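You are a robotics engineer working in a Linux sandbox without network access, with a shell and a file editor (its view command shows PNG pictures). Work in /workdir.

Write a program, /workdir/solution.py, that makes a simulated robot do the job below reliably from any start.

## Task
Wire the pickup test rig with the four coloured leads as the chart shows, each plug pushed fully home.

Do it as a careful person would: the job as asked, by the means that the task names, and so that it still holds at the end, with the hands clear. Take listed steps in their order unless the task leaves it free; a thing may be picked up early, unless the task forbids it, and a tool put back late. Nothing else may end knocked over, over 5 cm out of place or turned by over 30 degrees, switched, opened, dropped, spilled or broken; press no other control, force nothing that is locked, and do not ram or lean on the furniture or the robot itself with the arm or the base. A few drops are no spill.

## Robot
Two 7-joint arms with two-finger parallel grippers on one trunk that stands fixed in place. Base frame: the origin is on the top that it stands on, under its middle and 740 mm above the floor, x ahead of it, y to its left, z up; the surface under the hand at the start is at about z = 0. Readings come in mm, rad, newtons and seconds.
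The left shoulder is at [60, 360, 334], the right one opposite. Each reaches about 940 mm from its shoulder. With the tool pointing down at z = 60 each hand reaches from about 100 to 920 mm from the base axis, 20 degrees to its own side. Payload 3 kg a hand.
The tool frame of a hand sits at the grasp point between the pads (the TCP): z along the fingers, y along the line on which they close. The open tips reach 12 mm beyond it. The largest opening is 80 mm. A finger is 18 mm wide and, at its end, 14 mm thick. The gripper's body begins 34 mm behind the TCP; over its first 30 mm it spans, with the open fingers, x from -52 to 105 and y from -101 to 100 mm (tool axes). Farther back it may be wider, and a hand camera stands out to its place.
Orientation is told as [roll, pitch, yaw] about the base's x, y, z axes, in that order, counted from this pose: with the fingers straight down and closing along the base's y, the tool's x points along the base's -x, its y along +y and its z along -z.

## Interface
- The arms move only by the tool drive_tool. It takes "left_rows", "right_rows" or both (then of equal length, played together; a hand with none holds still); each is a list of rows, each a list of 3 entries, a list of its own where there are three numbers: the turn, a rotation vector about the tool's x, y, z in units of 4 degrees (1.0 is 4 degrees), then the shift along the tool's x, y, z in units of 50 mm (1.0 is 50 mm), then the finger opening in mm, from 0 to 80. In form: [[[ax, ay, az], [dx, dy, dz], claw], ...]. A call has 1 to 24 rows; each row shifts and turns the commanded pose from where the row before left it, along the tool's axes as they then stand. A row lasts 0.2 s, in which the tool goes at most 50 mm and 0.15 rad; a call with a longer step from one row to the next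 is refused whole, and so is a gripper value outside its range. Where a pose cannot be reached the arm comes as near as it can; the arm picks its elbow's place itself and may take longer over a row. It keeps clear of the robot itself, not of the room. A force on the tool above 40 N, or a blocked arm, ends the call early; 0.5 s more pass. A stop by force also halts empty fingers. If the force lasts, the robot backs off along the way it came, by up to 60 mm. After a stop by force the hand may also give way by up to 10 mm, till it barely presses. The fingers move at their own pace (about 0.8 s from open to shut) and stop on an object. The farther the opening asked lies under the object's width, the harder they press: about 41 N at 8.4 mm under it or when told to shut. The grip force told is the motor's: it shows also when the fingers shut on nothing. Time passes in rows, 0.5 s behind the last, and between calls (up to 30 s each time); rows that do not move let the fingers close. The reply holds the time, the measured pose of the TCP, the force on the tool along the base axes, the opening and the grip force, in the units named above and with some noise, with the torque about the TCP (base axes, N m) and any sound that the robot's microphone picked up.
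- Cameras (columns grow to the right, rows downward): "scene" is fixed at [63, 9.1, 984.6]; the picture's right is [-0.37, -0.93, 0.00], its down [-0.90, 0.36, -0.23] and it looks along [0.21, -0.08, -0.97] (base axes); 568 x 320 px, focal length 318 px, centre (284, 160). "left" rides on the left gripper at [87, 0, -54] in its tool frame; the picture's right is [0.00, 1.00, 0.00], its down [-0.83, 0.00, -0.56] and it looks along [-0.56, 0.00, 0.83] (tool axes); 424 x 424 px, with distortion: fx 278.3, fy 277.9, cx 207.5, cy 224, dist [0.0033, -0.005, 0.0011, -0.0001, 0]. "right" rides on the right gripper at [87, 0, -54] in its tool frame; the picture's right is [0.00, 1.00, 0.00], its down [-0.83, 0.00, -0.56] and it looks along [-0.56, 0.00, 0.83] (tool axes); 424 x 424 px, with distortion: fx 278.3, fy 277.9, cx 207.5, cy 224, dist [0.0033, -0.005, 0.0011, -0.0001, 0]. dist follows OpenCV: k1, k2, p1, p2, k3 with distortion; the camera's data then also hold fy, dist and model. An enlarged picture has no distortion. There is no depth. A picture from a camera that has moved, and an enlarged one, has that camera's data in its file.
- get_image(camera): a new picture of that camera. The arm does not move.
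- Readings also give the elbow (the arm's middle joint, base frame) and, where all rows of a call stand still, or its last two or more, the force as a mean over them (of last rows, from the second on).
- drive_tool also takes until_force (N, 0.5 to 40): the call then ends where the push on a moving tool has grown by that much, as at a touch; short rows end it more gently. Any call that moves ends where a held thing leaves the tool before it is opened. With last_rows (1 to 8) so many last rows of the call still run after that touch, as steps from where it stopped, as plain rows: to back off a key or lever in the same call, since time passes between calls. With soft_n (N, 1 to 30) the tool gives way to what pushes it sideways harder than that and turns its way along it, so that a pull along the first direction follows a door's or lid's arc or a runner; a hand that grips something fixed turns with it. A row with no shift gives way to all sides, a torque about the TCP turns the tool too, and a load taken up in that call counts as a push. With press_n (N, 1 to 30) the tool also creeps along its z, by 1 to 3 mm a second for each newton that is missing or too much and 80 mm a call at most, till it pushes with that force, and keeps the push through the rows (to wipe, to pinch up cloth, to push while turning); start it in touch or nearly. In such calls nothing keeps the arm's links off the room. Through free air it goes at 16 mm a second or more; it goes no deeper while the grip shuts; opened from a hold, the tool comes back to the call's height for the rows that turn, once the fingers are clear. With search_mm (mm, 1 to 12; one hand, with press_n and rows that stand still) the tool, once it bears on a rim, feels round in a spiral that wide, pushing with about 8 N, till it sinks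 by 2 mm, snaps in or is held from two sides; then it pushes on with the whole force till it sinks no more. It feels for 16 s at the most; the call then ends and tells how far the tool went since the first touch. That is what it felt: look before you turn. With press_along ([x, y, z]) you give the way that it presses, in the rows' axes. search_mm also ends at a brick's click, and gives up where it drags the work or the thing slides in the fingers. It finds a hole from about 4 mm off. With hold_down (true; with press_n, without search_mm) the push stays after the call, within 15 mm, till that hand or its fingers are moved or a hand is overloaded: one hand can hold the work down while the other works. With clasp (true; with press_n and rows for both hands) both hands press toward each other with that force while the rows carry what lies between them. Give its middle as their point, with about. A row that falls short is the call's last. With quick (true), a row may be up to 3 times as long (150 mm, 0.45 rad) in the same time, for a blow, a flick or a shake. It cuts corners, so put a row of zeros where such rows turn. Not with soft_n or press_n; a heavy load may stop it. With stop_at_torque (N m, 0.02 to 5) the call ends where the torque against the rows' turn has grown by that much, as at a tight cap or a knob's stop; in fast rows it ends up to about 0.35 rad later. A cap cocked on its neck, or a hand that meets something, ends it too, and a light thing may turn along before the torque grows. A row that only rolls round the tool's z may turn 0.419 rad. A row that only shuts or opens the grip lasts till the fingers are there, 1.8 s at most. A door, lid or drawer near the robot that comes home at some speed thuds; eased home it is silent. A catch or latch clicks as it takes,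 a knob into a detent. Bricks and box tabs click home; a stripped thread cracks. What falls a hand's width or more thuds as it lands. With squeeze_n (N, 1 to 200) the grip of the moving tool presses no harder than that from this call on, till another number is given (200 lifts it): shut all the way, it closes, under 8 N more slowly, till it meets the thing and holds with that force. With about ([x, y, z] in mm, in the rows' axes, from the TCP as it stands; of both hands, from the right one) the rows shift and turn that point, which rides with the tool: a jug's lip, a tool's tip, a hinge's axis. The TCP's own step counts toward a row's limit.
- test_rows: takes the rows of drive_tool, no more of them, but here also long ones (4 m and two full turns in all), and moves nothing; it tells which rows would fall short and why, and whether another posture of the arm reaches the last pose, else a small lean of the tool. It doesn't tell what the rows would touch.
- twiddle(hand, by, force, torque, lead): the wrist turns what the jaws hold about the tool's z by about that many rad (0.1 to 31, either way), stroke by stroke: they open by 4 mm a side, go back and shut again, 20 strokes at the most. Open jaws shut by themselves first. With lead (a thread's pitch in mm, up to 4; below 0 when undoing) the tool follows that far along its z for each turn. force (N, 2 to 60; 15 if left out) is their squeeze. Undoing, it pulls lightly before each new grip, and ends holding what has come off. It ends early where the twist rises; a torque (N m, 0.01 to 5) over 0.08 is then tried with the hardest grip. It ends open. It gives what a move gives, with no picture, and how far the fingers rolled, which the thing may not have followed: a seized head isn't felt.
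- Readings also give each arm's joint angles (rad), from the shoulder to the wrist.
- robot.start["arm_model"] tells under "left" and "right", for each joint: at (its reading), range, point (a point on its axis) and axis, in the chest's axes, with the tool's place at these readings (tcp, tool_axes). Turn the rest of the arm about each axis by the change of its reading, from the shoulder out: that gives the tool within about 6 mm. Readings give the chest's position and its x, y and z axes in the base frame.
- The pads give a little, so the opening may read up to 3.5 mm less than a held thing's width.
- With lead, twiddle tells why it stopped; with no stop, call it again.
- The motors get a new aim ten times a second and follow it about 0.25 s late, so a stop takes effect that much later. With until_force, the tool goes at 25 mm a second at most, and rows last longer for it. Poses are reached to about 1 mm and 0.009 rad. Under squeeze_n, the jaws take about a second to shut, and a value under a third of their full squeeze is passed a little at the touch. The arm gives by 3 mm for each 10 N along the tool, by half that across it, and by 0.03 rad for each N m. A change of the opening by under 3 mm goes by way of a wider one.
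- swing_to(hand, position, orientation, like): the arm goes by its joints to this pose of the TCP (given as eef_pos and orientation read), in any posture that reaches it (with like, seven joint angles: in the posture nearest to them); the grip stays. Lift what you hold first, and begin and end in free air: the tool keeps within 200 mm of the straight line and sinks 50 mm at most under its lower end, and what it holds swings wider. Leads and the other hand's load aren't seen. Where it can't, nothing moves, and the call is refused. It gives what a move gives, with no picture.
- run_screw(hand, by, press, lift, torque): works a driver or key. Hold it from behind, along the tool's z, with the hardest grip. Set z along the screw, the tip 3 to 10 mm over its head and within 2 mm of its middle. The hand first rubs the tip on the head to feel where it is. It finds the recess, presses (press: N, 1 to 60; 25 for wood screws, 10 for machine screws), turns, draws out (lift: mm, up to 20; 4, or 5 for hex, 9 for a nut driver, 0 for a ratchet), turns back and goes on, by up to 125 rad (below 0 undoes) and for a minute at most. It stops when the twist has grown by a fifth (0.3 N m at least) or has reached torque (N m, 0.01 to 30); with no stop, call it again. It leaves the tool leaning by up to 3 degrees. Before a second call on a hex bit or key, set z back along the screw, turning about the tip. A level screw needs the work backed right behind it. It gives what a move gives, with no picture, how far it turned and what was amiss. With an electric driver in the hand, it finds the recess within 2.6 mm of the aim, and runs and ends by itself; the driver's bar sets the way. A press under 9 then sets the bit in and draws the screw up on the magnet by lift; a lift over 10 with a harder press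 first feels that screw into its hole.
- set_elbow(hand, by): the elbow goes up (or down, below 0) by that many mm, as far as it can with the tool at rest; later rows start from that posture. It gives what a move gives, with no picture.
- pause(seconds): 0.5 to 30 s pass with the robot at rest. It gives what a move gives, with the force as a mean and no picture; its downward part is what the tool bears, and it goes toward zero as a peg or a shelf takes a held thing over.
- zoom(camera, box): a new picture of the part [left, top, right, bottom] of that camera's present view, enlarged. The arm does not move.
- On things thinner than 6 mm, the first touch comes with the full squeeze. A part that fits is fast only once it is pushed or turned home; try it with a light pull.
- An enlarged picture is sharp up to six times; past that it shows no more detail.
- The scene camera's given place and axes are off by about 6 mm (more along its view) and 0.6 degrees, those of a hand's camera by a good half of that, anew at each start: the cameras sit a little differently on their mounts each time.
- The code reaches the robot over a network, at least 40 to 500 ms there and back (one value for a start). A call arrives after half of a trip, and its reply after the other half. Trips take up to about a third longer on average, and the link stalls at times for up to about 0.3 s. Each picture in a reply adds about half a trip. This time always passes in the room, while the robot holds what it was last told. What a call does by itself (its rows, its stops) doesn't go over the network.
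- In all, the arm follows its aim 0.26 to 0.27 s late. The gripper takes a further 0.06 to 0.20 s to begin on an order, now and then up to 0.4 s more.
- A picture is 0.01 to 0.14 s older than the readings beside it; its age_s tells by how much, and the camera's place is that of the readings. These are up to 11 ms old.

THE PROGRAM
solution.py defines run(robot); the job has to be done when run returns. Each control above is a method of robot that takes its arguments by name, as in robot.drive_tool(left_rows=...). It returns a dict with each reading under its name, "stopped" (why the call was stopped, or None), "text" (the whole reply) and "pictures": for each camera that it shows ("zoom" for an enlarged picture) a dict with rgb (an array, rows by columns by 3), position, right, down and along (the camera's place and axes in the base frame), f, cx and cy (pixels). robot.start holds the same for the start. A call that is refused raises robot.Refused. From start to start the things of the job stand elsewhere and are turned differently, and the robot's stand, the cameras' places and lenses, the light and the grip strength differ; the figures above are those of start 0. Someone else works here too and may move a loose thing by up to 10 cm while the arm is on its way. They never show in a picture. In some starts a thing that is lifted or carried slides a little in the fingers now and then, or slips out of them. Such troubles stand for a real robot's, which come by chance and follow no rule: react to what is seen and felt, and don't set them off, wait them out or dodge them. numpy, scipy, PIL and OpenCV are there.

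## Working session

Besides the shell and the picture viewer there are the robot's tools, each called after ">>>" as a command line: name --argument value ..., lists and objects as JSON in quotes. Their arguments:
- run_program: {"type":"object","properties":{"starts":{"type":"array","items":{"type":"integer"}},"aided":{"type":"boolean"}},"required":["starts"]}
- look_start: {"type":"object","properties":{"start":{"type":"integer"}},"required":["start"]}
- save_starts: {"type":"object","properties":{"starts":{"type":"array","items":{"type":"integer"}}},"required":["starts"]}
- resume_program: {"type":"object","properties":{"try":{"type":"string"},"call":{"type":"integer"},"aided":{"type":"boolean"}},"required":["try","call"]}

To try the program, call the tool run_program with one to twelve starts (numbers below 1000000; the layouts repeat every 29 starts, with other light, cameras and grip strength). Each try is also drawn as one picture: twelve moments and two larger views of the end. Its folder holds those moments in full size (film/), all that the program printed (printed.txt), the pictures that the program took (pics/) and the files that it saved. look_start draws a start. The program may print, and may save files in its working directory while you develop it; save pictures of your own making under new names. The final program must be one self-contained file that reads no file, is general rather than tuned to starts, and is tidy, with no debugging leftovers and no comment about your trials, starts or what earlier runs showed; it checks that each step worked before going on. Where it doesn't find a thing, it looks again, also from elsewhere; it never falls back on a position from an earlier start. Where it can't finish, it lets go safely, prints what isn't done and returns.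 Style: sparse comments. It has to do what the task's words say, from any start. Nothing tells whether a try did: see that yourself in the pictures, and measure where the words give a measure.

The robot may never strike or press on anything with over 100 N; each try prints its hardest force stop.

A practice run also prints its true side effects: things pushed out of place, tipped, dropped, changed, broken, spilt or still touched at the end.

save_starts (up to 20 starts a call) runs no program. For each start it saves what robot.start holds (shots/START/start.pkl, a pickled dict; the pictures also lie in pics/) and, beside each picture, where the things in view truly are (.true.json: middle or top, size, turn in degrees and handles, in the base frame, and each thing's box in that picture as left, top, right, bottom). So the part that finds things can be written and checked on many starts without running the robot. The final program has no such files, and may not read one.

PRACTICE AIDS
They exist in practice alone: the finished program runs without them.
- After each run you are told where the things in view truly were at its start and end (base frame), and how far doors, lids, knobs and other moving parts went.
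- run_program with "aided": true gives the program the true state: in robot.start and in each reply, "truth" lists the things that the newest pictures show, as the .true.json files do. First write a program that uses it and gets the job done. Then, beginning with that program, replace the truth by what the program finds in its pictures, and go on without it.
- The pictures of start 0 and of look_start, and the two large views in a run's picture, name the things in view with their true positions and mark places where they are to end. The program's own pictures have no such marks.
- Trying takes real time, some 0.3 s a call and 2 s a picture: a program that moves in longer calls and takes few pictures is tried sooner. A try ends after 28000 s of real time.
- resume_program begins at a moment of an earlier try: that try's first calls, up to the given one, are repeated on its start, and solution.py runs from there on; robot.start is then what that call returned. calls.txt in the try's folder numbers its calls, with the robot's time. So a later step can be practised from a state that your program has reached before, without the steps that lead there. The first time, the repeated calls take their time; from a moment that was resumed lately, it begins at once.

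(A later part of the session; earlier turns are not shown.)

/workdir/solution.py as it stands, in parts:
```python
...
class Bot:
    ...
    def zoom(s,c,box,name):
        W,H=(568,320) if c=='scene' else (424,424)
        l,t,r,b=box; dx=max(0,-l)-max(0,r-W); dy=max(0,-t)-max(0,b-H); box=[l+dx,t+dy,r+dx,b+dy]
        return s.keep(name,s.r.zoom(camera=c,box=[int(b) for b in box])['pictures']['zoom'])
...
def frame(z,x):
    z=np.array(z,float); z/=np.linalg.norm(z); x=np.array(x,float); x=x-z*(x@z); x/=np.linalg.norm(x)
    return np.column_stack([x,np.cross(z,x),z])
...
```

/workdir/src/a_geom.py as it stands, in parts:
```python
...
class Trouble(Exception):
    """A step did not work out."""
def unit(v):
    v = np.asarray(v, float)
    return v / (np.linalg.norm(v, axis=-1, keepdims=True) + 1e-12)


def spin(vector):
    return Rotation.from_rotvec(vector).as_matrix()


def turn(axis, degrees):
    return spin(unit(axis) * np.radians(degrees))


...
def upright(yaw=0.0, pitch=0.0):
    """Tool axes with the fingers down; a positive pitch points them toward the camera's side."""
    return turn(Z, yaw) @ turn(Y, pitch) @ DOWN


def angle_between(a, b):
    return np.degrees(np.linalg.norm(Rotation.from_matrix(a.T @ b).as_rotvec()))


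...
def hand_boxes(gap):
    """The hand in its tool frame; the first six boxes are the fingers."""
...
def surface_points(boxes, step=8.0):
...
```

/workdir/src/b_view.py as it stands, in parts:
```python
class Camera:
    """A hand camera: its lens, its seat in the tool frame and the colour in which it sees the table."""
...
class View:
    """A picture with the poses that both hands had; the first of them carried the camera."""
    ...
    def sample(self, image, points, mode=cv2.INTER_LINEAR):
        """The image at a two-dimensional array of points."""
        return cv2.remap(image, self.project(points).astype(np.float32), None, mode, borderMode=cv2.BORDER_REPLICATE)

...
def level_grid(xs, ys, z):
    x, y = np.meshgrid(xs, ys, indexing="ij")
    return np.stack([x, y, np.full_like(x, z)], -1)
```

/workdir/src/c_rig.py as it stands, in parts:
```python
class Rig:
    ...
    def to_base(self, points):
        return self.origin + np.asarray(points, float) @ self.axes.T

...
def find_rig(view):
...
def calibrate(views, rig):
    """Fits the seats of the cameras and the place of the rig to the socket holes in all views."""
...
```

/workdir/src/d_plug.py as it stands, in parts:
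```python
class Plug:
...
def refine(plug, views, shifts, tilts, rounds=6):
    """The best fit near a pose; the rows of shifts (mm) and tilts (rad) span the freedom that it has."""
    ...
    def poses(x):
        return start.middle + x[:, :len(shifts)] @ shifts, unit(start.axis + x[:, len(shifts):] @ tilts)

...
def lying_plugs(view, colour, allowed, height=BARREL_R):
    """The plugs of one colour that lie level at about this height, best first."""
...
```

```bash
cd /workdir; cat > src/e_hand.py <<'EOF'
class Hand:
    def __init__(self, bot, name, side):
        self.bot, self.name, self.side = bot, name, side
        self.claw = float(np.clip(self.gap, 0, 80))
        self.aim = self.pose
        self.shoulder = np.array([60.0, 360 * side, 334])
        self.camera = Camera(bot.reading["pictures"][name], *self.pose)

    @property
    def pose(self):
        tcp, angles = (self.bot.reading[f"{self.name}_{key}"] for key in ("eef_pos", "orientation"))
        return np.array(tcp, float), Rotation.from_euler("xyz", angles).as_matrix() @ DOWN

    @property
    def gap(self):
        return self.bot.reading[f"{self.name}_finger_gap"]

    @property
    def force(self):
        return np.array(self.bot.reading[f"{self.name}_force"])

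    @property
    def other(self):
        return self.bot.right if self is self.bot.left else self.bot.left

    def rows(self, poses, step, swing):
        rows, (tcp, axes) = [], self.aim
        for goal, goal_axes in poses:
            twist, shift = Rotation.from_matrix(axes.T @ goal_axes).as_rotvec(), goal - tcp
            n = max(1, int(np.ceil(max(np.linalg.norm(shift) / step, np.linalg.norm(twist) / swing))))
            rows += [[(np.degrees(twist) / 4 / n).tolist(), (shift @ axes @ spin(twist * i / n) / 50 / n).tolist(),
                      self.claw] for i in range(n)]
            tcp, axes = goal, goal_axes
        return rows

    def still(self, count=1):
        return [[[0, 0, 0], [0, 0, 0], self.claw]] * count

    def drive(self, rows, **options):
        return self.bot.call("drive_tool", **{f"{self.name}_rows": rows}, **options)

    def move(self, *poses, step=45.0, swing=0.14, until_force=None):
        """Goes through the poses; tells whether a touch ended the move."""
        rows = self.rows(poses, step, swing)
        options = {"until_force": until_force} if until_force else {}
        for i in range(0, len(rows), 24):
            reply = self.drive(rows[i:i + 24], **options)
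            if reply["stopped"]:
                self.aim = self.pose
                if until_force:
                    return True
                raise Trouble(f"the {self.name} hand was stopped: {reply['stopped']}")
        self.aim = poses[-1]
        tcp, axes = self.pose
        if np.linalg.norm(tcp - self.aim[0]) > 9 or angle_between(axes, self.aim[1]) > 3:
            self.aim = self.pose
            raise Trouble(f"the {self.name} hand fell short")
        return False

    def shift(self, by, **options):
        return self.move((self.aim[0] + by, self.aim[1]), **options)

    def settle(self, tolerance=0.7):
        """Takes out what is left between the aim and the measured pose."""
        goal = self.aim
        for _ in range(4):
            self.bot.call("pause", seconds=0.5)
            if np.linalg.norm(self.pose[0] - goal[0]) < tolerance and angle_between(self.pose[1], goal[1]) < 0.7:
                break
            self.aim = self.pose
            self.move(goal)

    def set_claw(self, gap):
        self.claw = float(gap)
        self.drive(self.still())

    def elbow_room(self, tcp, axes):
        """How far the wrist stays from the shoulder; the elbow folds no tighter than to about 210 mm."""
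        reach = tcp - 207 * axes[:, 2] - self.shoulder
        along = reach @ axes[:, 2]
        return np.hypot(along, np.linalg.norm(reach - along * axes[:, 2]) - 88)

    def can_reach(self, *poses):
        reply = self.bot.robot.test_rows(**{f"{self.name}_rows": self.rows(poses, 150, 0.6)})
        return "short" not in reply["text"]

    def park(self):
        """Waits high on its own side, elbow up, the camera toward the table."""
        pose = np.array([420.0, 330 * self.side, 500]), upright(-110 * self.side)
        tcp, axes = self.aim
        try:
            if np.linalg.norm(tcp - pose[0]) > 5:
                self.move(*([(tcp + (170 - tcp[2]) * Z, axes)] if tcp[2] < 160 else []), pose)
            if abs(self.bot.reading[f"{self.name}_joint angles"][2]) < 0.35:
                return
        except Trouble:
            pass
        angles = Rotation.from_matrix(pose[1] @ DOWN).as_euler("xyz")
        self.bot.call("swing_to", hand=self.name, position=pose[0].tolist(), orientation=angles.tolist(),
                      like=[0.08, -0.6, 0, 2.2, 0, 1.5, -1.85])
        self.aim = pose

    def look(self, at=None, radius=0.0):
        """A picture from the hand at rest, enlarged around a point if one is given."""
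        camera, (tcp, axes) = self.camera, self.pose
        half = camera.size.min() / 2
        middle = camera.size / 2
        if at is not None:
            d = ((at - tcp) @ axes - camera.place) @ camera.axes
            half = np.clip(camera.f * radius * np.linalg.norm(d) / d[2] ** 2, half / 6, half)
            middle = np.clip(camera.centre + camera.f * d[:2] / d[2], half, camera.size - half)
        box = [int(round(v)) for v in (*(middle - half), *(middle + half))]
        picture = self.bot.robot.zoom(camera=self.name, box=box)["pictures"]["zoom"]
        return View(picture, camera, [(*hand.pose, hand.gap) for hand in (self, self.other)])

    def aiming(self, target, distance, axes):
        """The pose from which the camera looks straight at a point."""
        return target - axes @ (distance * self.camera.axes[:, 2] + self.camera.place), axes


class Bot:
    def __init__(self, robot):
        self.robot, self.reading = robot, robot.start
        self.left, self.right = Hand(self, "left", 1), Hand(self, "right", -1)
        self.hands = [self.left, self.right]

    def call(self, tool, **arguments):
        try:
            self.reading = getattr(self.robot, tool)(**arguments)
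        except self.robot.Refused as refusal:
            raise Trouble(f"{tool} was refused: {refusal}") from None
        return self.reading

    def rest(self):
        self.call("pause", seconds=0.5)


EOF
cat > src/f_grasp.py <<'EOF'
class Grasp:
    """A hand's pose on a lying plug, a given way along it."""

    def __init__(self, hand, plug, along, opening, way, skew, roll, lean):
        self.hand, self.plug, self.opening = hand, plug, opening
        self.setting = along, opening, way, skew, roll, lean
        heading = turn(Z, skew) @ unit(way * plug.axis * [1, 1, 0])
        self.yaw = np.degrees(np.arctan2(-heading[1], -heading[0]))
        self.axes = frame(-Z, heading) @ turn(X, roll) @ turn(Y, lean)
        held = plug.at(along)
        tips = np.array([[x, y, 11.8] for x in (-7, 7) for y in (-opening / 2 - 14, opening / 2 + 14)])
        floor = max(held[2] - BARREL_R, 0.0)
        depth = ((tips @ self.axes[2]).min() + held[2] - floor - 1.0) / self.axes[2, 2]
        self.tcp = held - depth * self.axes[:, 2]
        self.floor, self.depth = floor, depth

    def clearance(self, rig, others):
        boxes = hand_boxes(self.opening)
        fingers, body = (self.tcp + surface_points(b, step) @ self.axes.T for b, step in ((boxes[:6], 4), (boxes[6:9], 9)))
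        points = np.vstack([fingers, body])
        gaps = [rig.distance(points).min() - 1.5, body[:, 2].min() - 18, self.plug.distance(fingers).min() + 1]
        return min(gaps + [other.distance(points).min() for other in others])


def shaft_settings():
    for opening, skew, roll, lean in itertools.product((20, 14), (0, -12, 12, -24, 24), (0, -3, 3, -6, 6), (0, 10, -10)):
        yield abs(skew) / 6 + abs(roll) / 5 + abs(lean) / 5 + (opening < 20), (24, opening, 1, skew, roll, lean)


def barrel_settings():
    for opening, way, skew, roll, lean in itertools.product((26, 20), (1, -1), (0, -20, 20), (0, -5, 5, -10, 10),
                                                            (0, -15, 15, 30)):
        yield abs(skew) / 8 + abs(roll) / 5 + abs(lean) / 10 + (opening < 26), (-9, opening, way, skew, roll, lean)


EOF
cat > src/g_job.py <<'EOF'
WIRING = {"white": (7, 6), "yellow": (1, 5), "blue": (3, 2), "red": (0, 4)}


class Job:
    def __init__(self, robot):
        self.bot = Bot(robot)
        self.rig = None
        self.seated = {}

    def survey(self):
        bot = self.bot
        for hand in bot.hands:
            tcp, axes = hand.pose
            hand.claw = 80.0
            hand.move((np.array([tcp[0] - 20, tcp[1], max(tcp[2], 380)]), axes))
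        for hand in bot.hands:
            hand.park()
        views = []
        for hand in bot.hands:
            side = hand.side
            for x, y in ((400, -60 + 70 * side), (400, -60), (470, -60), (330, -60)):
                hand.move((np.array([x, y, 300.0]), upright(0, 34)))
                bot.rest()
                view = hand.look()
                table = view.sample(view.rgb, level_grid(np.arange(140.0, 320, 2), np.arange(y - 150.0, y + 150, 2), 0))
                hand.camera.grey = np.median(table.reshape(-1, 3), 0)
                rig = find_rig(view)
                if rig:
                    break
            else:
                raise Trouble("the rig was not found")
            views.append(view)
            for along, yaw, pitch, distance in ((-40, 35, 25, 175), (50, -40, -5, 190), (0, -95, 15, 170), (-50, -160, 15, 175)):
                target = rig.to_base([0, along + 30 * side, SOCKET_Z])
                hand.move(hand.aiming(target, distance, upright(yaw * side, pitch)))
                bot.rest()
                views.append(hand.look(target, 105))
            hand.park()
        self.rig = calibrate(views, rig)
        if not self.rig:
            raise Trouble("the sockets were not seen well enough")

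    def on_table(self, points):
        return self.rig.distance(points * [1, 1, 0] + BARREL_R * Z) > 2

    def standing(self):
        return [Plug(colour, self.rig.sockets[k] + BARREL_FRONT * Z, -Z) for k, colour in self.seated.items()]

    def find_plugs(self):
        """All loose plugs, as both parked hands see them."""
        self.bot.rest()
        views = [hand.look(np.array([260.0, self.rig.origin[1] + 40 * hand.side, 0]), 230) for hand in self.bot.hands]
        plugs = []
        for colour in WIRING:
            loose = 2 - list(self.seated.values()).count(colour)
            found = [plug for view in views for plug in lying_plugs(view, colour, self.on_table)] if loose else []
            found = [refine(plug, views, 2 * np.eye(3), [0.05 * np.cross(Z, plug.axis), 0.05 * Z]) for plug in found]
            kept = []
            for plug in sorted(found, key=lambda plug: -plug.score):
                if plug.score > 0.5 and all(np.linalg.norm(plug.at(-9) - other.at(-9)) > 10 for other in kept):
                    kept.append(plug)
            plugs += kept[:loose]
        return plugs, views

    def plan_grasp(self, plug, plugs, settings):
        others = [other for other in plugs if other is not plug] + self.standing()
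        options = []
        for (cost, setting), hand in itertools.product(list(settings), self.bot.hands):
            grasp = Grasp(hand, plug, *setting)
            yaw = (grasp.yaw * hand.side + 240) % 360 - 240
            room = hand.elbow_room(grasp.tcp, grasp.axes)
            if -170 < yaw < 20 and room > 228:
                options.append((cost + max(0, 270 - room) / 12 + abs(yaw + 90) / 60, grasp))
        options.sort(key=lambda option: option[0])
        rated, bound = [], np.inf
        for cost, grasp in options:
            if cost > bound:
                break
            gap = grasp.clearance(self.rig, others)
            if gap > 1:
                rated.append((cost + max(0, 4 - gap), grasp))
                bound = min(bound, rated[-1][0] + 6)
        failed = []
        for cost, grasp in sorted(rated, key=lambda option: option[0]):
            if len(failed) > 7:
                break
            if any(old.hand is grasp.hand and angle_between(old.axes, grasp.axes) < 8 for old in failed):
                continue
            if grasp.hand.can_reach((grasp.tcp + 150 * Z, grasp.axes), (grasp.tcp, grasp.axes)):
                grasp.cost = cost
                return grasp
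            failed.append(grasp)
        return None

    def pick(self, grasp, plugs, views):
        hand, plug = grasp.hand, grasp.plug
        hand.claw = float(grasp.opening)
        hand.move((grasp.tcp + 150 * Z, grasp.axes), (grasp.tcp + 60 * Z, grasp.axes))
        self.bot.rest()
        view = hand.look(plug.middle, 50)
        seen = refine(plug, [view], 2 * np.eye(3)[:2], [0.05 * np.cross(Z, plug.axis)])
        if seen.score < 0.4:
            raise Trouble("the plug is no longer there")
        seen = refine(seen, [view, view] + views, np.eye(3), [0.03 * np.cross(Z, plug.axis), 0.03 * Z])
        grasp = Grasp(hand, seen, *grasp.setting)
        hand.move((grasp.tcp + 16 * Z, grasp.axes), step=20)
        hand.settle()
        if hand.move((grasp.tcp - 4 * Z, grasp.axes), step=4, until_force=4):
            hand.shift(0.8 * Z)
        if hand.pose[0][2] > grasp.tcp[2] + 3:
            hand.shift(40 * Z)
            raise Trouble("the fingers came down on something")
        hand.set_claw(0)
        low, high = (3.2, 7.2) if grasp.setting[0] > BARREL_FRONT else (10.5, 15)
        if not low < hand.gap < high:
            hand.set_claw(grasp.opening)
            hand.shift(40 * Z)
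            raise Trouble("the fingers did not close on the plug")
        tcp, axes = hand.pose
        flat = np.array([1, 0, 1])
        return Plug(plug.colour, (seen.middle - tcp) @ axes * flat, seen.axis @ axes * flat)

    def hand_over(self, giver, held, y):
        taker, side = giver.other, giver.side
        lean = np.degrees(np.arcsin(held.axis[2]))
        swing = np.clip(-0.3 * (y * side + 50), -30, 0)
        axes = turn(Z, swing * side) @ turn(Y, 30) @ upright(-90 * side, -56 - swing / 4)
        place = np.array([self.rig.origin[0] - 130, y, 175])
        giver.move((giver.aim[0] + (130 - giver.aim[0][2]) * Z, giver.aim[1]), (place, axes), step=30)
        self.bot.rest()
        giver.look()
        tcp, axes = giver.pose
        plug = Plug(held.colour, tcp + axes @ held.middle, axes @ held.axis)
        approach = turn(axes[:, 1], -(23 - lean)) @ plug.axis
        axes = frame(approach, axes[:, 2])
        goal = plug.at(-18)
        taker.claw = 32.0
        taker.move((goal - 70 * approach, axes))
        self.bot.rest()
        taker.look()
        taker.move((goal - 12 * approach, axes), step=20)
        taker.settle()
        taker.move((goal, axes), step=10)
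        taker.set_claw(0)
        if not 10.5 < taker.gap < 15:
            raise Trouble("the plug was not handed over")
        self.bot.rest()
        tcp, axes = giver.pose
        plug = Plug(held.colour, tcp + axes @ held.middle, axes @ held.axis)
        tcp, axes = taker.pose
        flat = np.array([1, 0, 1])
        held = Plug(held.colour, (plug.middle - tcp) @ axes * flat, plug.axis @ axes * flat)
        giver.set_claw(30)
        giver.shift(-45 * giver.aim[1][:, 2], step=20)
        giver.claw = 80.0
        giver.move((np.array([420.0, 330 * side, 500]), upright(-110 * side)))
        giver.park()
        return held

    def insert(self, hand, held, k):
        socket = self.rig.sockets[k]
        axes = upright(self.rig.yaw, np.degrees(np.arctan2(-held.axis[0], held.axis[2])))
        offset = axes @ held.at(TIP)
        hand.move((socket - offset + [-80, 0, 60], axes), step=30)
        self.bot.rest()
        hand.look()
        hand.other.look(hand.pose[0] - 20 * Z, 50)
        hand.move((socket - offset + [0, 0, 20], axes), (socket - offset + [0, 0, 8], axes), step=20)
        hand.settle(0.5)
        hand.look()
        down = (-Z @ axes).tolist()

        def depth():
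            return socket[2] - (hand.pose[0] + offset)[2]

        hand.move((socket - offset - 30 * Z, axes), step=4, until_force=6)
        if depth() < 6:
            hand.drive(hand.still(10), press_n=15, search_mm=6, press_along=down)
        hand.drive(hand.still(5), press_n=22, press_along=down)
        hand.aim = hand.pose
        if depth() < 24:
            raise Trouble("the plug did not go in")
        hand.shift(1.0 * Z)
        hand.set_claw(26)
        hand.shift(-40 * axes[:, 2], step=20)
        hand.shift([0, 0, 200])
        self.seated[k] = held.colour
        hand.claw = 80.0
        hand.park()

    def wire(self, colour):
        plugs, views = self.find_plugs()
        mine = sorted((plug for plug in plugs if plug.colour == colour), key=lambda plug: -plug.middle[0])
        for plug in mine:
            grasp = self.plan_grasp(plug, plugs, shaft_settings())
            if grasp:
                break
        else:
            raise Trouble("no plug can be taken")
        giver = grasp.hand
        free = [k for k in WIRING[colour] if k not in self.seated]
        k = min(free, key=lambda k: SOCKET_Y[k] * giver.side)
        held = self.pick(grasp, plugs, views)
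        anchor = np.mean([self.rig.sockets[j][1] for j in WIRING[colour]])
        y = np.clip(anchor * giver.side, -140, -40) * giver.side
        held = self.hand_over(giver, held, y)
        self.insert(giver.other, held, k)

    def run(self):
        self.survey()
        for colour in WIRING:
            for _ in range(2):
                try:
                    self.wire(colour)
                except Trouble as trouble:
                    print(colour, trouble)
                    for hand in self.bot.hands:
                        hand.set_claw(30)
                        hand.park()


def run(robot):
    Job(robot).run()
EOF
cat > dev/debug.py <<'EOF'


# ---------------- development wrapper ----------------
import pickle, time, traceback, functools
np.set_printoptions(precision=1, suppress=True, linewidth=200)
LOG = open('log.txt', 'w'); DBG = dict(views=[], events=[], n=0, clock=0, truth=None)
def log(*a):
    print('%3d %5.1f' % (DBG['n'], DBG['clock']), *a, file=LOG); LOG.flush()
def show(v):
    if isinstance(v, Plug): return '<%s %s %s %.2f>' % (v.colour, v.middle, np.array2string(v.axis, precision=3), v.score)
    if isinstance(v, Grasp): return '<G %s %s %s>' % (v.hand.name, v.tcp, v.setting)
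    if isinstance(v, Hand): return v.name
    if isinstance(v, View): return 'v%d' % v.number
    if isinstance(v, (list, tuple)): return '[' + ' '.join(show(x) for x in v) + ']'
    if isinstance(v, float): return '%.1f' % v
    return str(v)[:90] if not hasattr(v, '__next__') else ''
class Spy:
    def __init__(s, robot): s._r = robot; s.start = robot.start; s.Refused = robot.Refused
    def __getattr__(s, name):
        def f(**kw):
            r = getattr(s._r, name)(**kw); DBG['n'] += 1; DBG['clock'] = r.get('clock', DBG['clock'])
            if name in ('zoom', 'get_image'): DBG['truth'] = r.get('truth')
            elif name == 'test_rows':
                if 'short' in r['text']: log('   test', r['text'][:130])
            else:
                extra = [l for l in r['text'].split('\n') if not l.startswith(('left_', 'right_', 'chest', 'clock'))]
                opts = {k: v for k, v in kw.items() if not k.endswith('_rows') and k not in ('press_along', 'like', 'orientation')}
                for h in ('left', 'right'):
                    if h + '_rows' in kw or kw.get('hand') == h:
                        log('     .', h[0], len(kw.get(h + '_rows', [])), opts or '', np.array(r[h + '_eef_pos']), 'F', np.array(r[h + '_force']),
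                            'g', r[h + '_finger_gap'], 'q', np.array(r[h + '_joint angles']), *extra)
            return r
        return f
def traced(cls, name, args=True):
    inner = getattr(cls, name)
    @functools.wraps(inner)
    def f(self, *a, **k):
        log('>', name, show([x for x in a if not isinstance(x, list)]) if args else '')
        try: r = inner(self, *a, **k)
        except Trouble as t: log('!!', name, t); raise
        if r is not None: log('<', name, show(r))
        return r
    setattr(cls, name, f)
for _n in dir(Job):
    if _n in TRACE if 'TRACE' in globals() else (not _n.startswith('_') and _n not in ('run', 'on_table', 'standing') and callable(getattr(Job, _n))): traced(Job, _n)
_look = Hand.look
def look(self, *a, **k):
    v = _look(self, *a, **k); v.number = DBG['n']
    import sys
    tag = sys._getframe(1).f_code.co_name
    if tag.startswith('<'): tag = sys._getframe(2).f_code.co_name
    T = DBG['truth']; T = T.get('things', T) if isinstance(T, dict) else T
    plugs = [(t['name'].split()[0], t['centre'], t.get('tilt')) for t in T or [] if 'plug' in t['name']]
    DBG['views'].append(dict(n=v.number, tag=tag, hand=self.name, f=v.f, centre=v.centre, hands=v.hands, truth=plugs))
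    log('   look', self.name, tag, 'x%.1f' % (v.f / self.camera.f))
    return v
Hand.look = look
def run(robot):
    job = Job(Spy(robot)); t0 = time.time()
    try:
        globals().get('main', Job.run)(job)
    except Exception:
        traceback.print_exc(file=LOG); print(traceback.format_exc()[-400:])
    finally:
        rig = job.rig
        pickle.dump(dict(views=DBG['views'], events=DBG['events'], rig=rig and (*rig.origin[:2], rig.yaw),
                         cams={h.name: vars(h.camera) for h in job.bot.hands}), open('dbg.pkl', 'wb'))
        log('real', round(time.time() - t0)); LOG.close()
EOF
cat > mk.sh <<'EOF'
#!/bin/bash
# mk.sh [extra files]: builds solution.py with the development wrapper
cat src/*.py dev/debug.py "$@" > solution.py; python3 -m py_compile solution.py
EOF
chmod +x mk.sh; ./mk.sh; python3 - <<'EOF'
exec(open('solution.py').read().split('# ---------------- dev')[0])
np.set_printoptions(precision=2,suppress=True)
for side in(1,-1):
    axes=turn(Y,30)@upright(-90*side,-56); print(axes.T, turn(axes[:,1],-23)@axes[:,0], frame(turn(axes[:,1],-23)@axes[:,0],axes[:,2]).T)
EOF
```

```text
[[-0.41  0.56 -0.72]
 [ 0.87  0.   -0.5 ]
 [-0.28 -0.83 -0.48]] [-0.49  0.19 -0.85] [[-0.1  -0.98 -0.17]
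 [-0.87 -0.    0.5 ]
 [-0.49  0.19 -0.85]]
[[-0.41 -0.56 -0.72]
 [-0.87  0.    0.5 ]
 [-0.28  0.83 -0.48]] [-0.49 -0.19 -0.85] [[-0.1   0.98 -0.17]
 [ 0.87 -0.   -0.5 ]
 [-0.49 -0.19 -0.85]]
```

>>> run_program --starts '[0]' --aided true

```text
start 0: the program ran to its end; ended at 506 s after 316 calls; force stops 0; side effects: none; picture: runs/012_start0/film.png
truly, at the start (base frame, mm): red patch lead middle [102.0, 62.0, 3.0]; red jack plug middle [156.0, -63.0, 7.0], turned -141.0 degrees; red jack plug middle [190.0, -42.0, 7.0], turned 9.0 degrees; yellow patch lead middle [330.0, 149.0, 3.0]; yellow jack plug middle [279.0, 22.0, 7.0], turned 173.0 degrees; yellow jack plug middle [318.0, 12.0, 7.0], turned 179.0 degrees; blue patch lead middle [281.0, -370.0, 5.0]; blue jack plug middle [206.0, -256.0, 7.0], turned 28.0 degrees; blue jack plug middle [238.0, -239.0, 7.0], turned 24.0 degrees; white patch lead middle [283.0, -360.0, 6.0]; white jack plug middle [283.0, -230.0, 8.0], turned 172.0 degrees; white jack plug middle [316.0, -227.0, 7.0], turned 161.0 degrees; wiring chart middle [612.0, -164.0, 133.0], turned -91.0 degrees
truly, at the end (base frame, mm): red patch lead middle [282.0, 98.0, 47.0]; red jack plug middle [158.0, -65.0, 7.0], turned -37.0 degrees; red jack plug middle [410.0, 150.0, 51.0], turned 179.0 degrees; yellow patch lead middle [351.0, 146.0, 50.0]; yellow jack plug middle [410.0, 90.0, 51.0], turned 177.0 degrees; yellow jack plug middle [231.0, 63.0, 8.0], turned -36.0 degrees; blue patch lead middle [366.0, -144.0, 69.0]; blue jack plug middle [227.0, -220.0, 8.0], turned 126.0 degrees; blue jack plug middle [410.0, -67.0, 62.0], turned -179.0 degrees; white patch lead middle [425.0, -369.0, 83.0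]; white jack plug middle [336.0, -270.0, 18.0], turned -153.0 degrees; white jack plug middle [410.0, -290.0, 51.0], turned -180.0 degrees
white the plug did not go in
white the plug did not go in
yellow the right hand was stopped: stopped in row 12 (right hand): the arm was blocked (forearm on something outside); the commanded pose is now the measured one
blue the left hand fell short
blue the plug did not go in
red no plug can be taken
```

```bash
cd /workdir
grep -n "" runs/012_start0/log.txt | sed -n 1,150p | cut -d: -f2- | cut -c1-250
```

```text
  0   0.0 > survey []
  1   1.0      . l 2  [581.5  90.9 380. ] F [-0.8 -0.9 -0.2] g 80.3 q [ 0.4  0.1  0.1  1.8 -0.   1.2  0.5] left joints allow a turn about the tool's z of: [4.014, -1.571]
  2   1.8      . r 1  [ 455.  -342.4  379.4] F [-0.5 -0.3 -0.2] g 79.8 q [ 0.  -0.5  0.   2.5  0.   1.2  0. ] right joints allow a turn about the tool's z of: [2.967, -4.712]
  3   5.2      . l 14  [420.4 328.8 500.8] F [ 0.  -0.4  0.1] g 80.3 q [ 0.5 -0.6 -0.3  2.2 -0.2  1.5 -1.7] left joints allow a turn about the tool's z of: [3.142, -5.236]
  4   9.5      . r 14  [ 421.8 -331.1  493.5] F [ 0.4 -0.6  0.7] g 79.8 q [ 0.4 -0.6 -0.2  2.2 -0.1  1.5 -1.6] right joints allow a turn about the tool's z of: [5.061, -3.142] the right forearm leant on something, up to 29 N stops so far: 1 stopped i
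  5  10.7      . r 0 {'hand': 'right', 'position': [420.0, -330.0, 500.0]} [ 420.  -330.1  499.8] F [0.8 0.4 0.3] g 79.8 q [ 0.1 -0.6 -0.   2.2 -0.   1.5 -1.8] stops so far: 1
  6  14.3      . l 15  [400.3   9.2 301.2] F [ 0.   0.4 -0.1] g 80.3 q [0.4 0.1 0.2 2.  0.3 1.5 0.6] left joints allow a turn about the tool's z of: [4.189, -1.396] stops so far: 1
  8  15.4    look left survey x1.0
  9  18.6      . l 5  [433.7 -70.5 135.4] F [ 0.3 -0.8  0.1] g 80.3 q [0.5 0.4 0.2 2.1 0.5 0.8 1. ] left joints allow a turn about the tool's z of: [5.585, -1.047] stops so far: 1
 11  19.7    look left survey x1.3
 12  22.5      . l 10  [389.8  25.5 147.9] F [ 0.1 -0.7  0.1] g 80.3 q [ 0.5  0.1  0.2  2.6 -0.1  0.4  0.1] left joints allow a turn about the tool's z of: [3.84, -1.92] stops so far: 1
 14  23.5    look left survey x1.4
 15  25.8      . l 8  [413.1 -55.9 133.3] F [-0.6  0.1 -0.8] g 80.3 q [ 0.6  0.4  0.3  2.1 -0.4  0.9 -0.5] left joints allow a turn about the tool's z of: [3.491, -3.316] stops so far: 1
 17  26.9    look left survey x1.2
 18  29.4      . l 9  [403.  -97.9 137.7] F [ 0.  -0.2  0.7] g 80.3 q [ 0.5  0.4  0.4  2.1 -0.7  0.7 -1.3] left joints allow a turn about the tool's z of: [2.443, -4.363] stops so far: 1
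 20  30.5    look left survey x1.3
 21  33.9      . l 13  [420.  329.7 501.4] F [-0.3 -0.5  0.6] g 80.3 q [ 0.2 -0.6 -0.1  2.2 -0.   1.5 -1.8] left joints allow a turn about the tool's z of: [3.142, -5.236] stops so far: 1
 22  37.5      . r 15  [ 399.7 -129.1  298.3] F [-0.5  0.4  0. ] g 79.8 q [-0.  -0.1  0.5  2.2  0.3  1.6  0.4] right joints allow a turn about the tool's z of: [1.571, -4.014] stops so far: 1
 24  38.6    look right survey x1.0
 25  41.9      . r 5  [ 436.6 -153.9  132. ] F [-0.4 -0.3 -0.7] g 79.8 q [-0.1  0.2  0.5  2.5  0.4  0.8  0.7] right joints allow a turn about the tool's z of: [1.396, -5.236] stops so far: 1
 27  43.0    look right survey x1.3
 28  45.7      . r 10  [392.1 -65.2 146.1] F [0.3 0.3 0.1] g 79.8 q [ 0.1  0.   0.6  2.6 -0.   0.4  0.1] right joints allow a turn about the tool's z of: [1.92, -3.665] stops so far: 1
 30  46.7    look right survey x1.4
 31  49.0      . r 8  [412.2 -84.3 129.7] F [0.5 0.2 0.7] g 79.8 q [ 0.1  0.2  0.6  2.4 -0.5  0.8 -0.6] right joints allow a turn about the tool's z of: [2.618, -3.491] stops so far: 1
 33  50.1    look right survey x1.2
 34  52.6      . r 9  [ 401.7 -143.4  135.4] F [-1.2  0.   0.5] g 79.8 q [-0.  -0.   0.6  2.8 -0.6  0.3 -1.6] right joints allow a turn about the tool's z of: [5.061, -1.92] stops so far: 1
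 36  53.7    look right survey x1.3
 37  56.5      . r 10  [ 420.8 -330.8  500. ] F [ 0.1 -0.9  0.2] g 79.8 q [-0.1 -0.6  0.1  2.2  0.1  1.5 -1.9] right joints allow a turn about the tool's z of: [5.236, -3.142] stops so far: 1
 37  56.5 > wire [white]
 37  56.5 > find_plugs []
 39  61.6    look left find_plugs x2.4
 40  61.6    look right find_plugs x2.1
 40  61.6 < find_plugs [[<white [ 282.6 -230.1    9.5] [-0.159  0.987 -0.027] 0.74> <white [ 315.4 -228.4    8.3] [ 0.191  0.978 -0.088] 0.69> <yellow [278.   22.3   7. ] [-0.292 -0.948 -0.126] 0.69> <yellow [316.7  12.5   6.9] [-0.285 -0.951 -0.119]
 40  61.6 > plan_grasp [<white [ 315.4 -228.4    8.3] [ 0.191  0.978 -0.088] 0.69> ]
 41  61.6 < plan_grasp <G left [ 319.6 -204.9   14. ] (24, 20, 1, 0, -3, 0)>
 41  61.6 > pick [<G left [ 319.6 -204.9   14. ] (24, 20, 1, 0, -3, 0)>]
 42  78.2      . l 18  [ 319.7 -206.6   73.2] F [-0.3 -0.1  0.8] g 19.4 q [ 0.7  0.7  0.5  1.9 -0.5  0.6 -0.2] left joints allow a turn about the tool's z of: [3.665, -3.142] stops so far: 1
 44  79.2    look left pick x2.4
 45  81.0      . l 3  [ 321.5 -206.9   31.3] F [0.3 0.3 0.7] g 19.4 q [ 0.7  0.8  0.4  1.9 -0.6  0.6 -0.3] left joints allow a turn about the tool's z of: [3.665, -3.142] stops so far: 1
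 47  82.9      . l 1  [ 321.7 -204.1   31.4] F [ 0.1 -0.1  0.4] g 19.4 q [ 0.7  0.7  0.4  1.9 -0.6  0.6 -0.3] left joints allow a turn about the tool's z of: [3.665, -3.142] stops so far: 1
 49  85.8      . l 5 {'until_force': 4} [ 322.2 -203.9   13.7] F [0.  0.1 1.2] g 19.4 q [ 0.7  0.8  0.4  1.9 -0.6  0.6 -0.3] left joints allow a turn about the tool's z of: [3.665, -3.142] stops so far: 1 stopped in row 5 (left hand): the force on th
 50  86.6      . l 1  [ 322.  -204.    14.5] F [0.1 0.7 1. ] g 19.4 q [ 0.7  0.8  0.4  1.9 -0.6  0.6 -0.3] left joints allow a turn about the tool's z of: [3.665, -3.142] stops so far: 1
 51  87.8      . l 1  [ 322.  -204.    14.4] F [ 0.  -0.2 -0.1] g 4.9 q [ 0.7  0.8  0.4  1.9 -0.6  0.6 -0.3] left joints allow a turn about the tool's z of: [3.665, -3.142] stops so far: 1
 51  87.8 < pick <white [-24.7  -0.    5.6] [ 1.    -0.     0.027] 0.00>
 51  87.8 > hand_over [left <white [-24.7  -0.    5.6] [ 1.    -0.     0.027] 0.00> -140.0]
 52  91.0      . l 13  [ 280.4 -141.7  174.5] F [-0.2 -0.1 -0.2] g 4.8 q [-0.4  1.1  1.3  2.6 -0.  -0.2 -0.8] left joints allow a turn about the tool's z of: [5.585, -5.585] stops so far: 1
 54  92.1    look left hand_over x1.0
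 55  94.2      . r 7  [ 332.6 -182.4  261.3] F [ 0.1 -0.7  0.8] g 31.7 q [ 0.  -0.4  0.3  2.6  0.5  1.4 -1.4] right joints allow a turn about the tool's z of: [4.014, -2.269] stops so far: 1
 57  95.2    look right hand_over x1.0
 58  96.5      . r 3  [ 306.  -173.8  212.4] F [ 0.5 -0.6  0.5] g 31.7 q [ 0.1 -0.3  0.4  2.7  0.5  1.2 -1.4] right joints allow a turn about the tool's z of: [3.84, -2.269] stops so far: 1
 60  98.4      . r 1  [ 302.  -172.   212.7] F [ 0.7 -0.4 -0.5] g 31.7 q [ 0.1 -0.3  0.4  2.7  0.5  1.2 -1.4] right joints allow a turn about the tool's z of: [3.84, -2.269] stops so far: 1
 62 100.5      . r 2  [ 296.2 -170.3  202.4] F [-0.3 -1.3  0.2] g 31.7 q [ 0.1 -0.3  0.4  2.7  0.5  1.2 -1.4] right joints allow a turn about the tool's z of: [3.84, -2.269] stops so far: 1
 63 101.7      . r 1  [ 296.4 -170.4  202.4] F [ 0.7  0.2 -1. ] g 13.3 q [ 0.1 -0.3  0.4  2.7  0.5  1.2 -1.4] right joints allow a turn about the tool's z of: [3.84, -2.269] stops so far: 1
 65 103.7      . l 1  [ 280.8 -140.8  174.5] F [ 0.9 -0.1  0. ] g 29.7 q [-0.4  1.1  1.3  2.6 -0.  -0.2 -0.8] left joints allow a turn about the tool's z of: [5.585, -5.585] stops so far: 1
 66 104.9      . l 3  [ 292.8 -103.9  197.5] F [-0.2  0.6  0.4] g 29.7 q [-0.6  1.1  1.4  2.7 -0.1 -0.1 -0.8] left joints allow a turn about the tool's z of: [4.014, -4.014] stops so far: 1
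 67 108.1      . l 13  [420.7 328.8 500.6] F [ 0.1 -0.1  0. ] g 79.5 q [-1.8  1.   2.4  2.2 -0.6  1.8 -1.2] left joints allow a turn about the tool's z of: [3.142, -3.665] stops so far: 1
 68 113.1      . l 0 {'hand': 'left', 'position': [420.0, 330.0, 500.0]} [419.5 329.8 499.9] F [-0.4  0.1  0.5] g 79.5 q [ 0.1 -0.6 -0.   2.2 -0.   1.5 -1.8] stops so far: 1
 68 113.1 < hand_over <white [-7.2 -0.  16.5] [-0.369  0.     0.929] 0.00>
 68 113.1 > insert [right <white [-7.2 -0.  16.5] [-0.369  0.     0.929] 0.00> 7]
 69 116.1      . r 12  [ 327.6 -290.7  158.4] F [0.5 1.2 0.4] g 13.3 q [-0.3 -0.3  0.6  2.8  0.3  1.  -0. ] right joints allow a turn about the tool's z of: [2.618, -3.84] stops so far: 1
 71 117.1    look right insert x1.0
 72 117.1    look left insert x6.0
 73 119.2      . r 6  [ 407.4 -291.5  106.7] F [-0.2 -0.8  0.2] g 13.3 q [-0.4  0.1  0.6  2.6  0.   0.8  0.2] right joints allow a turn about the tool's z of: [1.92, -4.538] stops so far: 1
 75 121.0      . r 1  [ 409.4 -290.1  107.6] F [ 0.3 -0.2 -1.2] g 13.3 q [-0.4  0.1  0.6  2.6  0.   0.8  0.2] right joints allow a turn about the tool's z of: [1.92, -4.538] stops so far: 1
 77 122.9      . r 1  [ 409.  -288.6  107.3] F [ 0.1 -0.4  0.4] g 13.3 q [-0.4  0.1  0.6  2.6  0.   0.8  0.2] right joints allow a turn about the tool's z of: [1.92, -4.538] stops so far: 1
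 79 124.8      . r 1  [ 409.7 -289.9  107.1] F [-0.1  0.   0.3] g 13.3 q [-0.4  0.1  0.6  2.6  0.   0.8  0.2] right joints allow a turn about the tool's z of: [1.92, -4.538] stops so far: 1
 81 125.8    look right insert x1.0
 82 128.0      . r 10 {'until_force': 6} [ 410.  -290.1   86.6] F [ 1.7 -0.5  0.5] g 13.3 q [-0.4  0.2  0.5  2.6 -0.   0.8  0.2] right joints allow a turn about the tool's z of: [1.92, -4.538] stops so far: 1 stopped in row 8 (right hand): the force 
 83 129.6      . r 5 {'press_n': 22} [ 410.4 -289.6   77.6] F [-1.1 -2.1 11.6] g 13.3 q [-0.4  0.2  0.5  2.6 -0.1  0.7  0.2] right joints allow a turn about the tool's z of: [1.92, -4.538] stops so far: 1
 83 129.6 !! insert the plug did not go in
 83 129.6 !! wire the plug did not go in
 84 130.8      . l 1  [419.3 330.1 500.1] F [ 0.2 -0.3 -0.4] g 30.3 q [ 0.1 -0.6 -0.   2.2 -0.   1.5 -1.8] left joints allow a turn about the tool's z of: [3.142, -5.236] stops so far: 1
 85 132.2      . r 1  [ 410.5 -289.6   77.4] F [ 0.4  0.3 -0.1] g 30.3 q [-0.4  0.2  0.5  2.6 -0.1  0.8  0.2] right joints allow a turn about the tool's z of: [1.92, -4.538] stops so far: 1
 86 136.3      . r 17  [ 415.3 -330.9  495.4] F [ 0.   0.1 -0.1] g 30.3 q [-0.  -0.6  0.1  2.2  0.   1.5 -1.9] right joints allow a turn about the tool's z of: [5.236, -2.967] stops so far: 1
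 86 136.3 > wire [white]
 86 136.3 > find_plugs []
 88 137.3    look left find_plugs x2.4
 89 137.3    look right find_plugs x2.1
 89 137.3 < find_plugs [[<white [ 292.3 -226.6   12.6] [-0.188  0.98  -0.071] 0.80> <white [  74.6 -291.3    6.7] [ 0.553 -0.833 -0.011] 0.59> <yellow [278.8  22.7   9.6] [-0.285 -0.953 -0.104] 0.70> <yellow [317.5  12.7   9.4] [-0.243 -0.963 -0.118]
 89 137.3 > plan_grasp [<white [ 292.3 -226.6   12.6] [-0.188  0.98  -0.071] 0.80> ]
 90 137.3 < plan_grasp <G left [ 287.8 -203.1   16.7] (24, 20, 1, 0, 0, 0)>
 90 137.3 > pick [<G left [ 287.8 -203.1   16.7] (24, 20, 1, 0, 0, 0)>]
 91 152.6      . l 17  [ 288.7 -203.7   76.7] F [-0.3  0.3 -0.4] g 20.2 q [ 0.6  0.7  0.6  2.  -0.6  0.7  0.2] left joints allow a turn about the tool's z of: [4.014, -2.793] stops so far: 1
 93 153.7    look left pick x2.4
 94 155.5      . l 3  [ 289.7 -202.3   34.2] F [-0.2  0.  -0.2] g 20.2 q [ 0.7  0.7  0.5  1.9 -0.6  0.6  0.2] left joints allow a turn about the tool's z of: [4.014, -2.793] stops so far: 1
 96 157.3      . l 1  [ 287.8 -202.5   34.6] F [-1.3 -0.3  0.2] g 20.2 q [ 0.7  0.7  0.5  1.9 -0.6  0.6  0.2] left joints allow a turn about the tool's z of: [4.014, -2.793] stops so far: 1
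 98 160.0      . l 5 {'until_force': 4} [ 286.7 -202.8   13.7] F [ 0.2 -0.2  0.2] g 20.2 q [ 0.7  0.8  0.5  1.9 -0.6  0.6  0.2] left joints allow a turn about the tool's z of: [4.014, -2.793] stops so far: 1
 99 161.0      . l 1  [ 286.5 -202.5   13.6] F [ 0.3 -0.1 -0.5] g 4.9 q [ 0.7  0.8  0.5  1.9 -0.6  0.6  0.2] left joints allow a turn about the tool's z of: [4.014, -2.793] stops so far: 1
 99 161.0 < pick <white [-23.8   0.    1.2] [1.    0.    0.002] 0.00>
 99 161.0 > hand_over [left <white [-23.8   0.    1.2] [1.    0.    0.002] 0.00> -140.0]
100 164.0      . l 12  [ 278.9 -140.5  175.3] F [ 0.   0.1 -1.1] g 4.9 q [-0.4  1.1  1.2  2.5 -0.4 -0.2 -0.4] left joints allow a turn about the tool's z of: [5.585, -5.585] stops so far: 1
102 165.1    look left hand_over x1.0
103 167.2      . r 7  [ 328.8 -177.5  259.2] F [ 0.  -0.3 -0.3] g 32.1 q [ 0.1 -0.4  0.3  2.6  0.5  1.3 -1.4] right joints allow a turn about the tool's z of: [4.014, -2.269] stops so far: 1
105 168.3    look right hand_over x1.0
106 169.6      . r 3  [ 300.9 -166.6  209.8] F [ 0.7  0.1 -0.2] g 32.1 q [ 0.1 -0.3  0.4  2.7  0.5  1.2 -1.4] right joints allow a turn about the tool's z of: [3.84, -2.269] stops so far: 1
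108 171.4      . r 1  [ 301.1 -167.9  214.5] F [-0.3 -0.4 -0.1] g 32.1 q [ 0.1 -0.3  0.3  2.7  0.5  1.2 -1.4] right joints allow a turn about the tool's z of: [3.84, -2.269] stops so far: 1
110 173.5      . r 2  [ 294.  -166.   204.6] F [ 0.7 -0.3 -1. ] g 32.1 q [ 0.1 -0.3  0.4  2.7  0.6  1.2 -1.4] right joints allow a turn about the tool's z of: [3.84, -2.269] stops so far: 1
111 174.7      . r 1  [ 294.5 -166.1  204.4] F [ 2.6 -0.3 -0.1] g 13.1 q [ 0.1 -0.3  0.4  2.7  0.6  1.2 -1.4] right joints allow a turn about the tool's z of: [3.84, -2.269] stops so far: 1
113 176.9      . l 1  [ 278.9 -140.9  174.9] F [-0.5  0.5 -0.5] g 29.7 q [-0.4  1.1  1.2  2.6 -0.4 -0.2 -0.4] left joints allow a turn about the tool's z of: [5.585, -5.585] stops so far: 1
114 178.2      . l 3  [ 290.9 -104.4  197.1] F [ 0.7 -0.7  0.2] g 29.7 q [-0.5  1.1  1.3  2.6 -0.5 -0.1 -0.4] left joints allow a turn about the tool's z of: [4.014, -4.014] stops so far: 1
115 181.4      . l 13  [420.6 328.1 502.1] F [0.  0.  0.3] g 79.8 q [-1.6  1.1  2.4  2.1 -0.7  1.9 -1.1] left joints allow a turn about the tool's z of: [3.142, -3.665] stops so far: 1
116 186.1      . l 0 {'hand': 'left', 'position': [420.0, 330.0, 500.0]} [420.  329.8 500.1] F [ 0.1 -0.2  0.3] g 79.8 q [ 0.1 -0.6 -0.   2.2 -0.   1.5 -1.8] stops so far: 1
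116 186.1 < hand_over <white [-7.9 -0.  16.9] [-0.385 -0.     0.923] 0.00>
116 186.1 > insert [right <white [-7.9 -0.  16.9] [-0.385 -0.     0.923] 0.00> 7]
117 189.2      . r 12  [ 327.3 -292.3  160.6] F [ 0.4 -0.9 -0.5] g 13.2 q [-0.3 -0.3  0.5  2.8  0.3  1.  -0. ] right joints allow a turn about the tool's z of: [2.618, -3.84] stops so far: 1
119 190.2    look right insert x1.0
120 190.2    look left insert x6.0
121 192.2      . r 6  [ 405.8 -292.9  107.4] F [-4.5 -2.1  2.5] g 13.2 q [-0.4  0.1  0.5  2.6  0.   0.8  0.2] right joints allow a turn about the tool's z of: [1.92, -3.84] stops so far: 1
123 194.1      . r 1  [ 407.  -291.6  107.5] F [-9.9 -7.3  6.6] g 13.2 q [-0.4  0.1  0.5  2.6  0.   0.9  0.2] right joints allow a turn about the tool's z of: [1.92, -3.84] stops so far: 1
125 195.9      . r 1  [ 408.2 -291.   107.6] F [-14.3  -9.2   7.1] g 13.2 q [-0.4  0.1  0.5  2.6  0.   0.8  0.2] right joints allow a turn about the tool's z of: [1.92, -3.84] stops so far: 1
127 197.8      . r 1  [ 408.9 -289.1  107.8] F [-11.6  -5.4   5.8] g 13.1 q [-0.4  0.1  0.5  2.6  0.   0.8  0.1] right joints allow a turn about the tool's z of: [1.92, -4.538] stops so far: 1
129 199.7      . r 1  [ 409.4 -289.   107.9] F [-11.   -0.8   8.9] g 12.8 q [-0.4  0.1  0.5  2.6  0.   0.8  0.1] right joints allow a turn about the tool's z of: [1.92, -3.84] stops so far: 1
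130 199.7    look right insert x1.0
131 200.8      . r 10 {'until_force': 6} [ 409.8 -289.1  107.8] F [-4.8 -2.5  2.2] g 12.6 q [-0.4  0.1  0.5  2.6  0.   0.8  0.2] right joints allow a turn about the tool's z of: [1.92, -3.84] stops so far: 1 stopped in row 2 (right hand): the force o
132 209.5      . r 10 {'press_n': 15, 'search_mm': 6} [ 406.9 -288.5  100.8] F [ 0.1 -0.6  0.3] g 12.6 q [-0.4  0.1  0.5  2.6  0.   0.8  0.2] right joints allow a turn about the tool's z of: [1.92, -3.84] the right tool went since the first touch: [-
133 211.1      . r 5 {'press_n': 22} [ 408.2 -288.4   99.7] F [-5.  -1.5 22.8] g 12.6 q [-0.4  0.1  0.5  2.6  0.   0.8  0.2] right joints allow a turn about the tool's z of: [1.92, -4.538] stops so far: 1
133 211.1 !! insert the plug did not go in
133 211.1 !! wire the plug did not go in
134 212.5      . l 1  [419.7 329.9 500.2] F [-0.3  0.6  0.1] g 29.8 q [ 0.1 -0.6 -0.   2.2 -0.   1.5 -1.8] left joints allow a turn about the tool's z of: [3.142, -5.236] stops so far: 1
135 214.4      . r 1  [ 408.  -288.5  100. ] F [ 0.8 -0.4  0.9] g 30.1 q [-0.4  0.1  0.5  2.6  0.   0.8  0.2] right joints allow a turn about the tool's z of: [1.92, -4.538] stops so far: 1
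136 218.2      . r 16  [ 416.7 -329.5  493.1] F [ 0.3 -0.1  0.1] g 30.0 q [-0.  -0.6  0.1  2.3  0.   1.5 -1.9] right joints allow a turn about the tool's z of: [5.061, -2.967] stops so far: 1
136 218.2 > wire [yellow]
136 218.2 > find_plugs []
138 219.2    look left find_plugs x2.4
139 219.2    look right find_plugs x2.1
139 219.2 < find_plugs [[<white [  77.2 -290.5    6.8] [ 0.538 -0.843 -0.013] 0.59> <white [ 328.6 -257.     5.8] [-0.492  0.87  -0.017] 0.55> <yellow [317.7  12.5   9.7] [-0.253 -0.965 -0.068] 0.70> <yellow [278.9  22.8   8. ] [-0.282 -0.954 -0.101]
139 219.2 > plan_grasp [<yellow [317.7  12.5   9.7] [-0.253 -0.965 -0.068] 0.70> ]
140 219.2 < plan_grasp <G right [311.3 -10.5  15.1] (24, 20, 1, 0, 3, 0)>
140 219.2 > pick [<G right [311.3 -10.5  15.1] (24, 20, 1, 0, 3, 0)>]
141 233.2      . r 13  [307.6 -12.8  68.8] F [0.2 0.1 0.4] g 20.3 q [ 0.1  0.4  0.8  2.6 -0.8  0.4  0.3] right joints allow a turn about the tool's z of: [3.142, -4.189] stops so far: 1
143 234.3    look right pick x2.3
144 236.1      . r 3  [307.4 -11.7  24.1] F [-0.4 -0.1 -0.6] g 20.3 q [ 0.2  0.5  0.6  2.5 -1.1  0.3  0.4] right joints allow a turn about the tool's z of: [3.316, -4.189] stops so far: 1
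146 238.0      . r 1  [311.5 -10.3  30.2] F [-0.3  0.5 -0.8] g 20.3 q [ 0.2  0.5  0.6  2.5 -1.   0.4  0.4] right joints allow a turn about the tool's z of: [3.316, -4.189] stops so far: 1
148 239.8      . r 1  [311.5 -10.1  31.3] F [-0.2  0.2  0.1] g 20.3 q [ 0.2  0.5  0.6  2.5 -1.   0.4  0.4] right joints allow a turn about the tool's z of: [3.316, -4.189] stops so far: 1
150 241.7      . r 1  [311.5 -10.1  31.2] F [-0.5  0.8 -0.2] g 20.3 q [ 0.2  0.5  0.6  2.5 -1.   0.4  0.4] right joints allow a turn about the tool's z of: [3.316, -4.189] stops so far: 1
152 243.6      . r 1  [311.5 -10.1  31.1] F [ 0.3 -0.1 -0.4] g 20.3 q [ 0.2  0.5  0.6  2.5 -1.   0.4  0.4] right joints allow a turn about the tool's z of: [3.142, -4.189] stops so far: 1
153 245.4      . r 5 {'until_force': 4} [311.3 -10.1  13.5] F [-0.5 -0.1  0.9] g 20.3 q [ 0.3  0.5  0.5  2.5 -1.1  0.3  0.5] right joints allow a turn about the tool's z of: [3.316, -4.189] stops so far: 1 stopped in row 5 (right hand): the force on 
154 246.2      . r 1  [311.6 -10.   14.6] F [-0.2  0.   1.3] g 20.0 q [ 0.3  0.5  0.5  2.5 -1.1  0.3  0.5] right joints allow a turn about the tool's z of: [3.316, -4.189] stops so far: 1
155 247.4      . r 1  [311.6  -9.9  14.8] F [-0.2  0.1 -0.2] g 4.8 q [ 0.3  0.5  0.5  2.5 -1.1  0.3  0.5] right joints allow a turn about the tool's z of: [3.316, -4.189] stops so far: 1
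155 247.4 < pick <yellow [-23.1   0.    5.7] [0.999 0.    0.049] 0.00>
155 247.4 > hand_over [right <yellow [-23.1   0.    5.7] [0.999 0.    0.049] 0.00> 40.0]
156 251.2      . r 12  [283.3  43.3 165.9] F [-0.3 -0.3 -0.5] g 4.8 q [-0.7  0.9  1.4  2.8  0.  -0.  -0.8] right joints allow a turn about the tool's z of: [3.84, -3.84] the right forearm leant on something, up to 75 N hardest press of base, trunk or
156 251.2 !! hand_over the right hand was stopped: stopped in row 12 (right hand): the arm was blocked (forearm on something outside); the commanded pose is now the measured one
156 251.2 !! wire the right hand was stopped: stopped in row 12 (right hand): the arm was blocked (forearm on something outside); the commanded pose is now the measured one
157 252.0      . l 1  [420.  329.3 499.9] F [ 0.3 -0.3 -0.1] g 29.8 q [ 0.1 -0.6 -0.   2.2 -0.   1.5 -1.8] left joints allow a turn about the tool's z of: [3.142, -5.236] hardest press of base, trunk or arm so far: 43 N stops so far: 2
158 253.2      . r 1  [283.1  43.3 165.9] F [-0.3 -0.2  0.5] g 30.1 q [-0.7  0.9  1.4  2.8  0.  -0.  -0.8] right joints allow a turn about the tool's z of: [3.84, -3.84] heard: thud hardest press of base, trunk or arm so far: 43 N stops so far: 2
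159 255.0      . r 12  [285.5  46.2 181.7] F [ 0.4 -0.1 -0.4] g 30.1 q [-0.7  0.8  1.5  2.8  0.   0.  -0.8] right joints allow a turn about the tool's z of: [3.84, -3.84] the right forearm leant on something, up to 110 N hardest press of base, trunk 
160 258.4      . r 0 {'hand': 'right', 'position': [420.0, -330.0, 500.0]} [ 420.  -329.6  500.4] F [-0.5 -0.3 -0.2] g 30.1 q [ 0.1 -0.6 -0.   2.2 -0.   1.5 -1.8] hardest press of base, trunk or arm so far: 43 N stops so far: 3
160 258.4 > wire [yellow]
160 258.4 > find_plugs []
```

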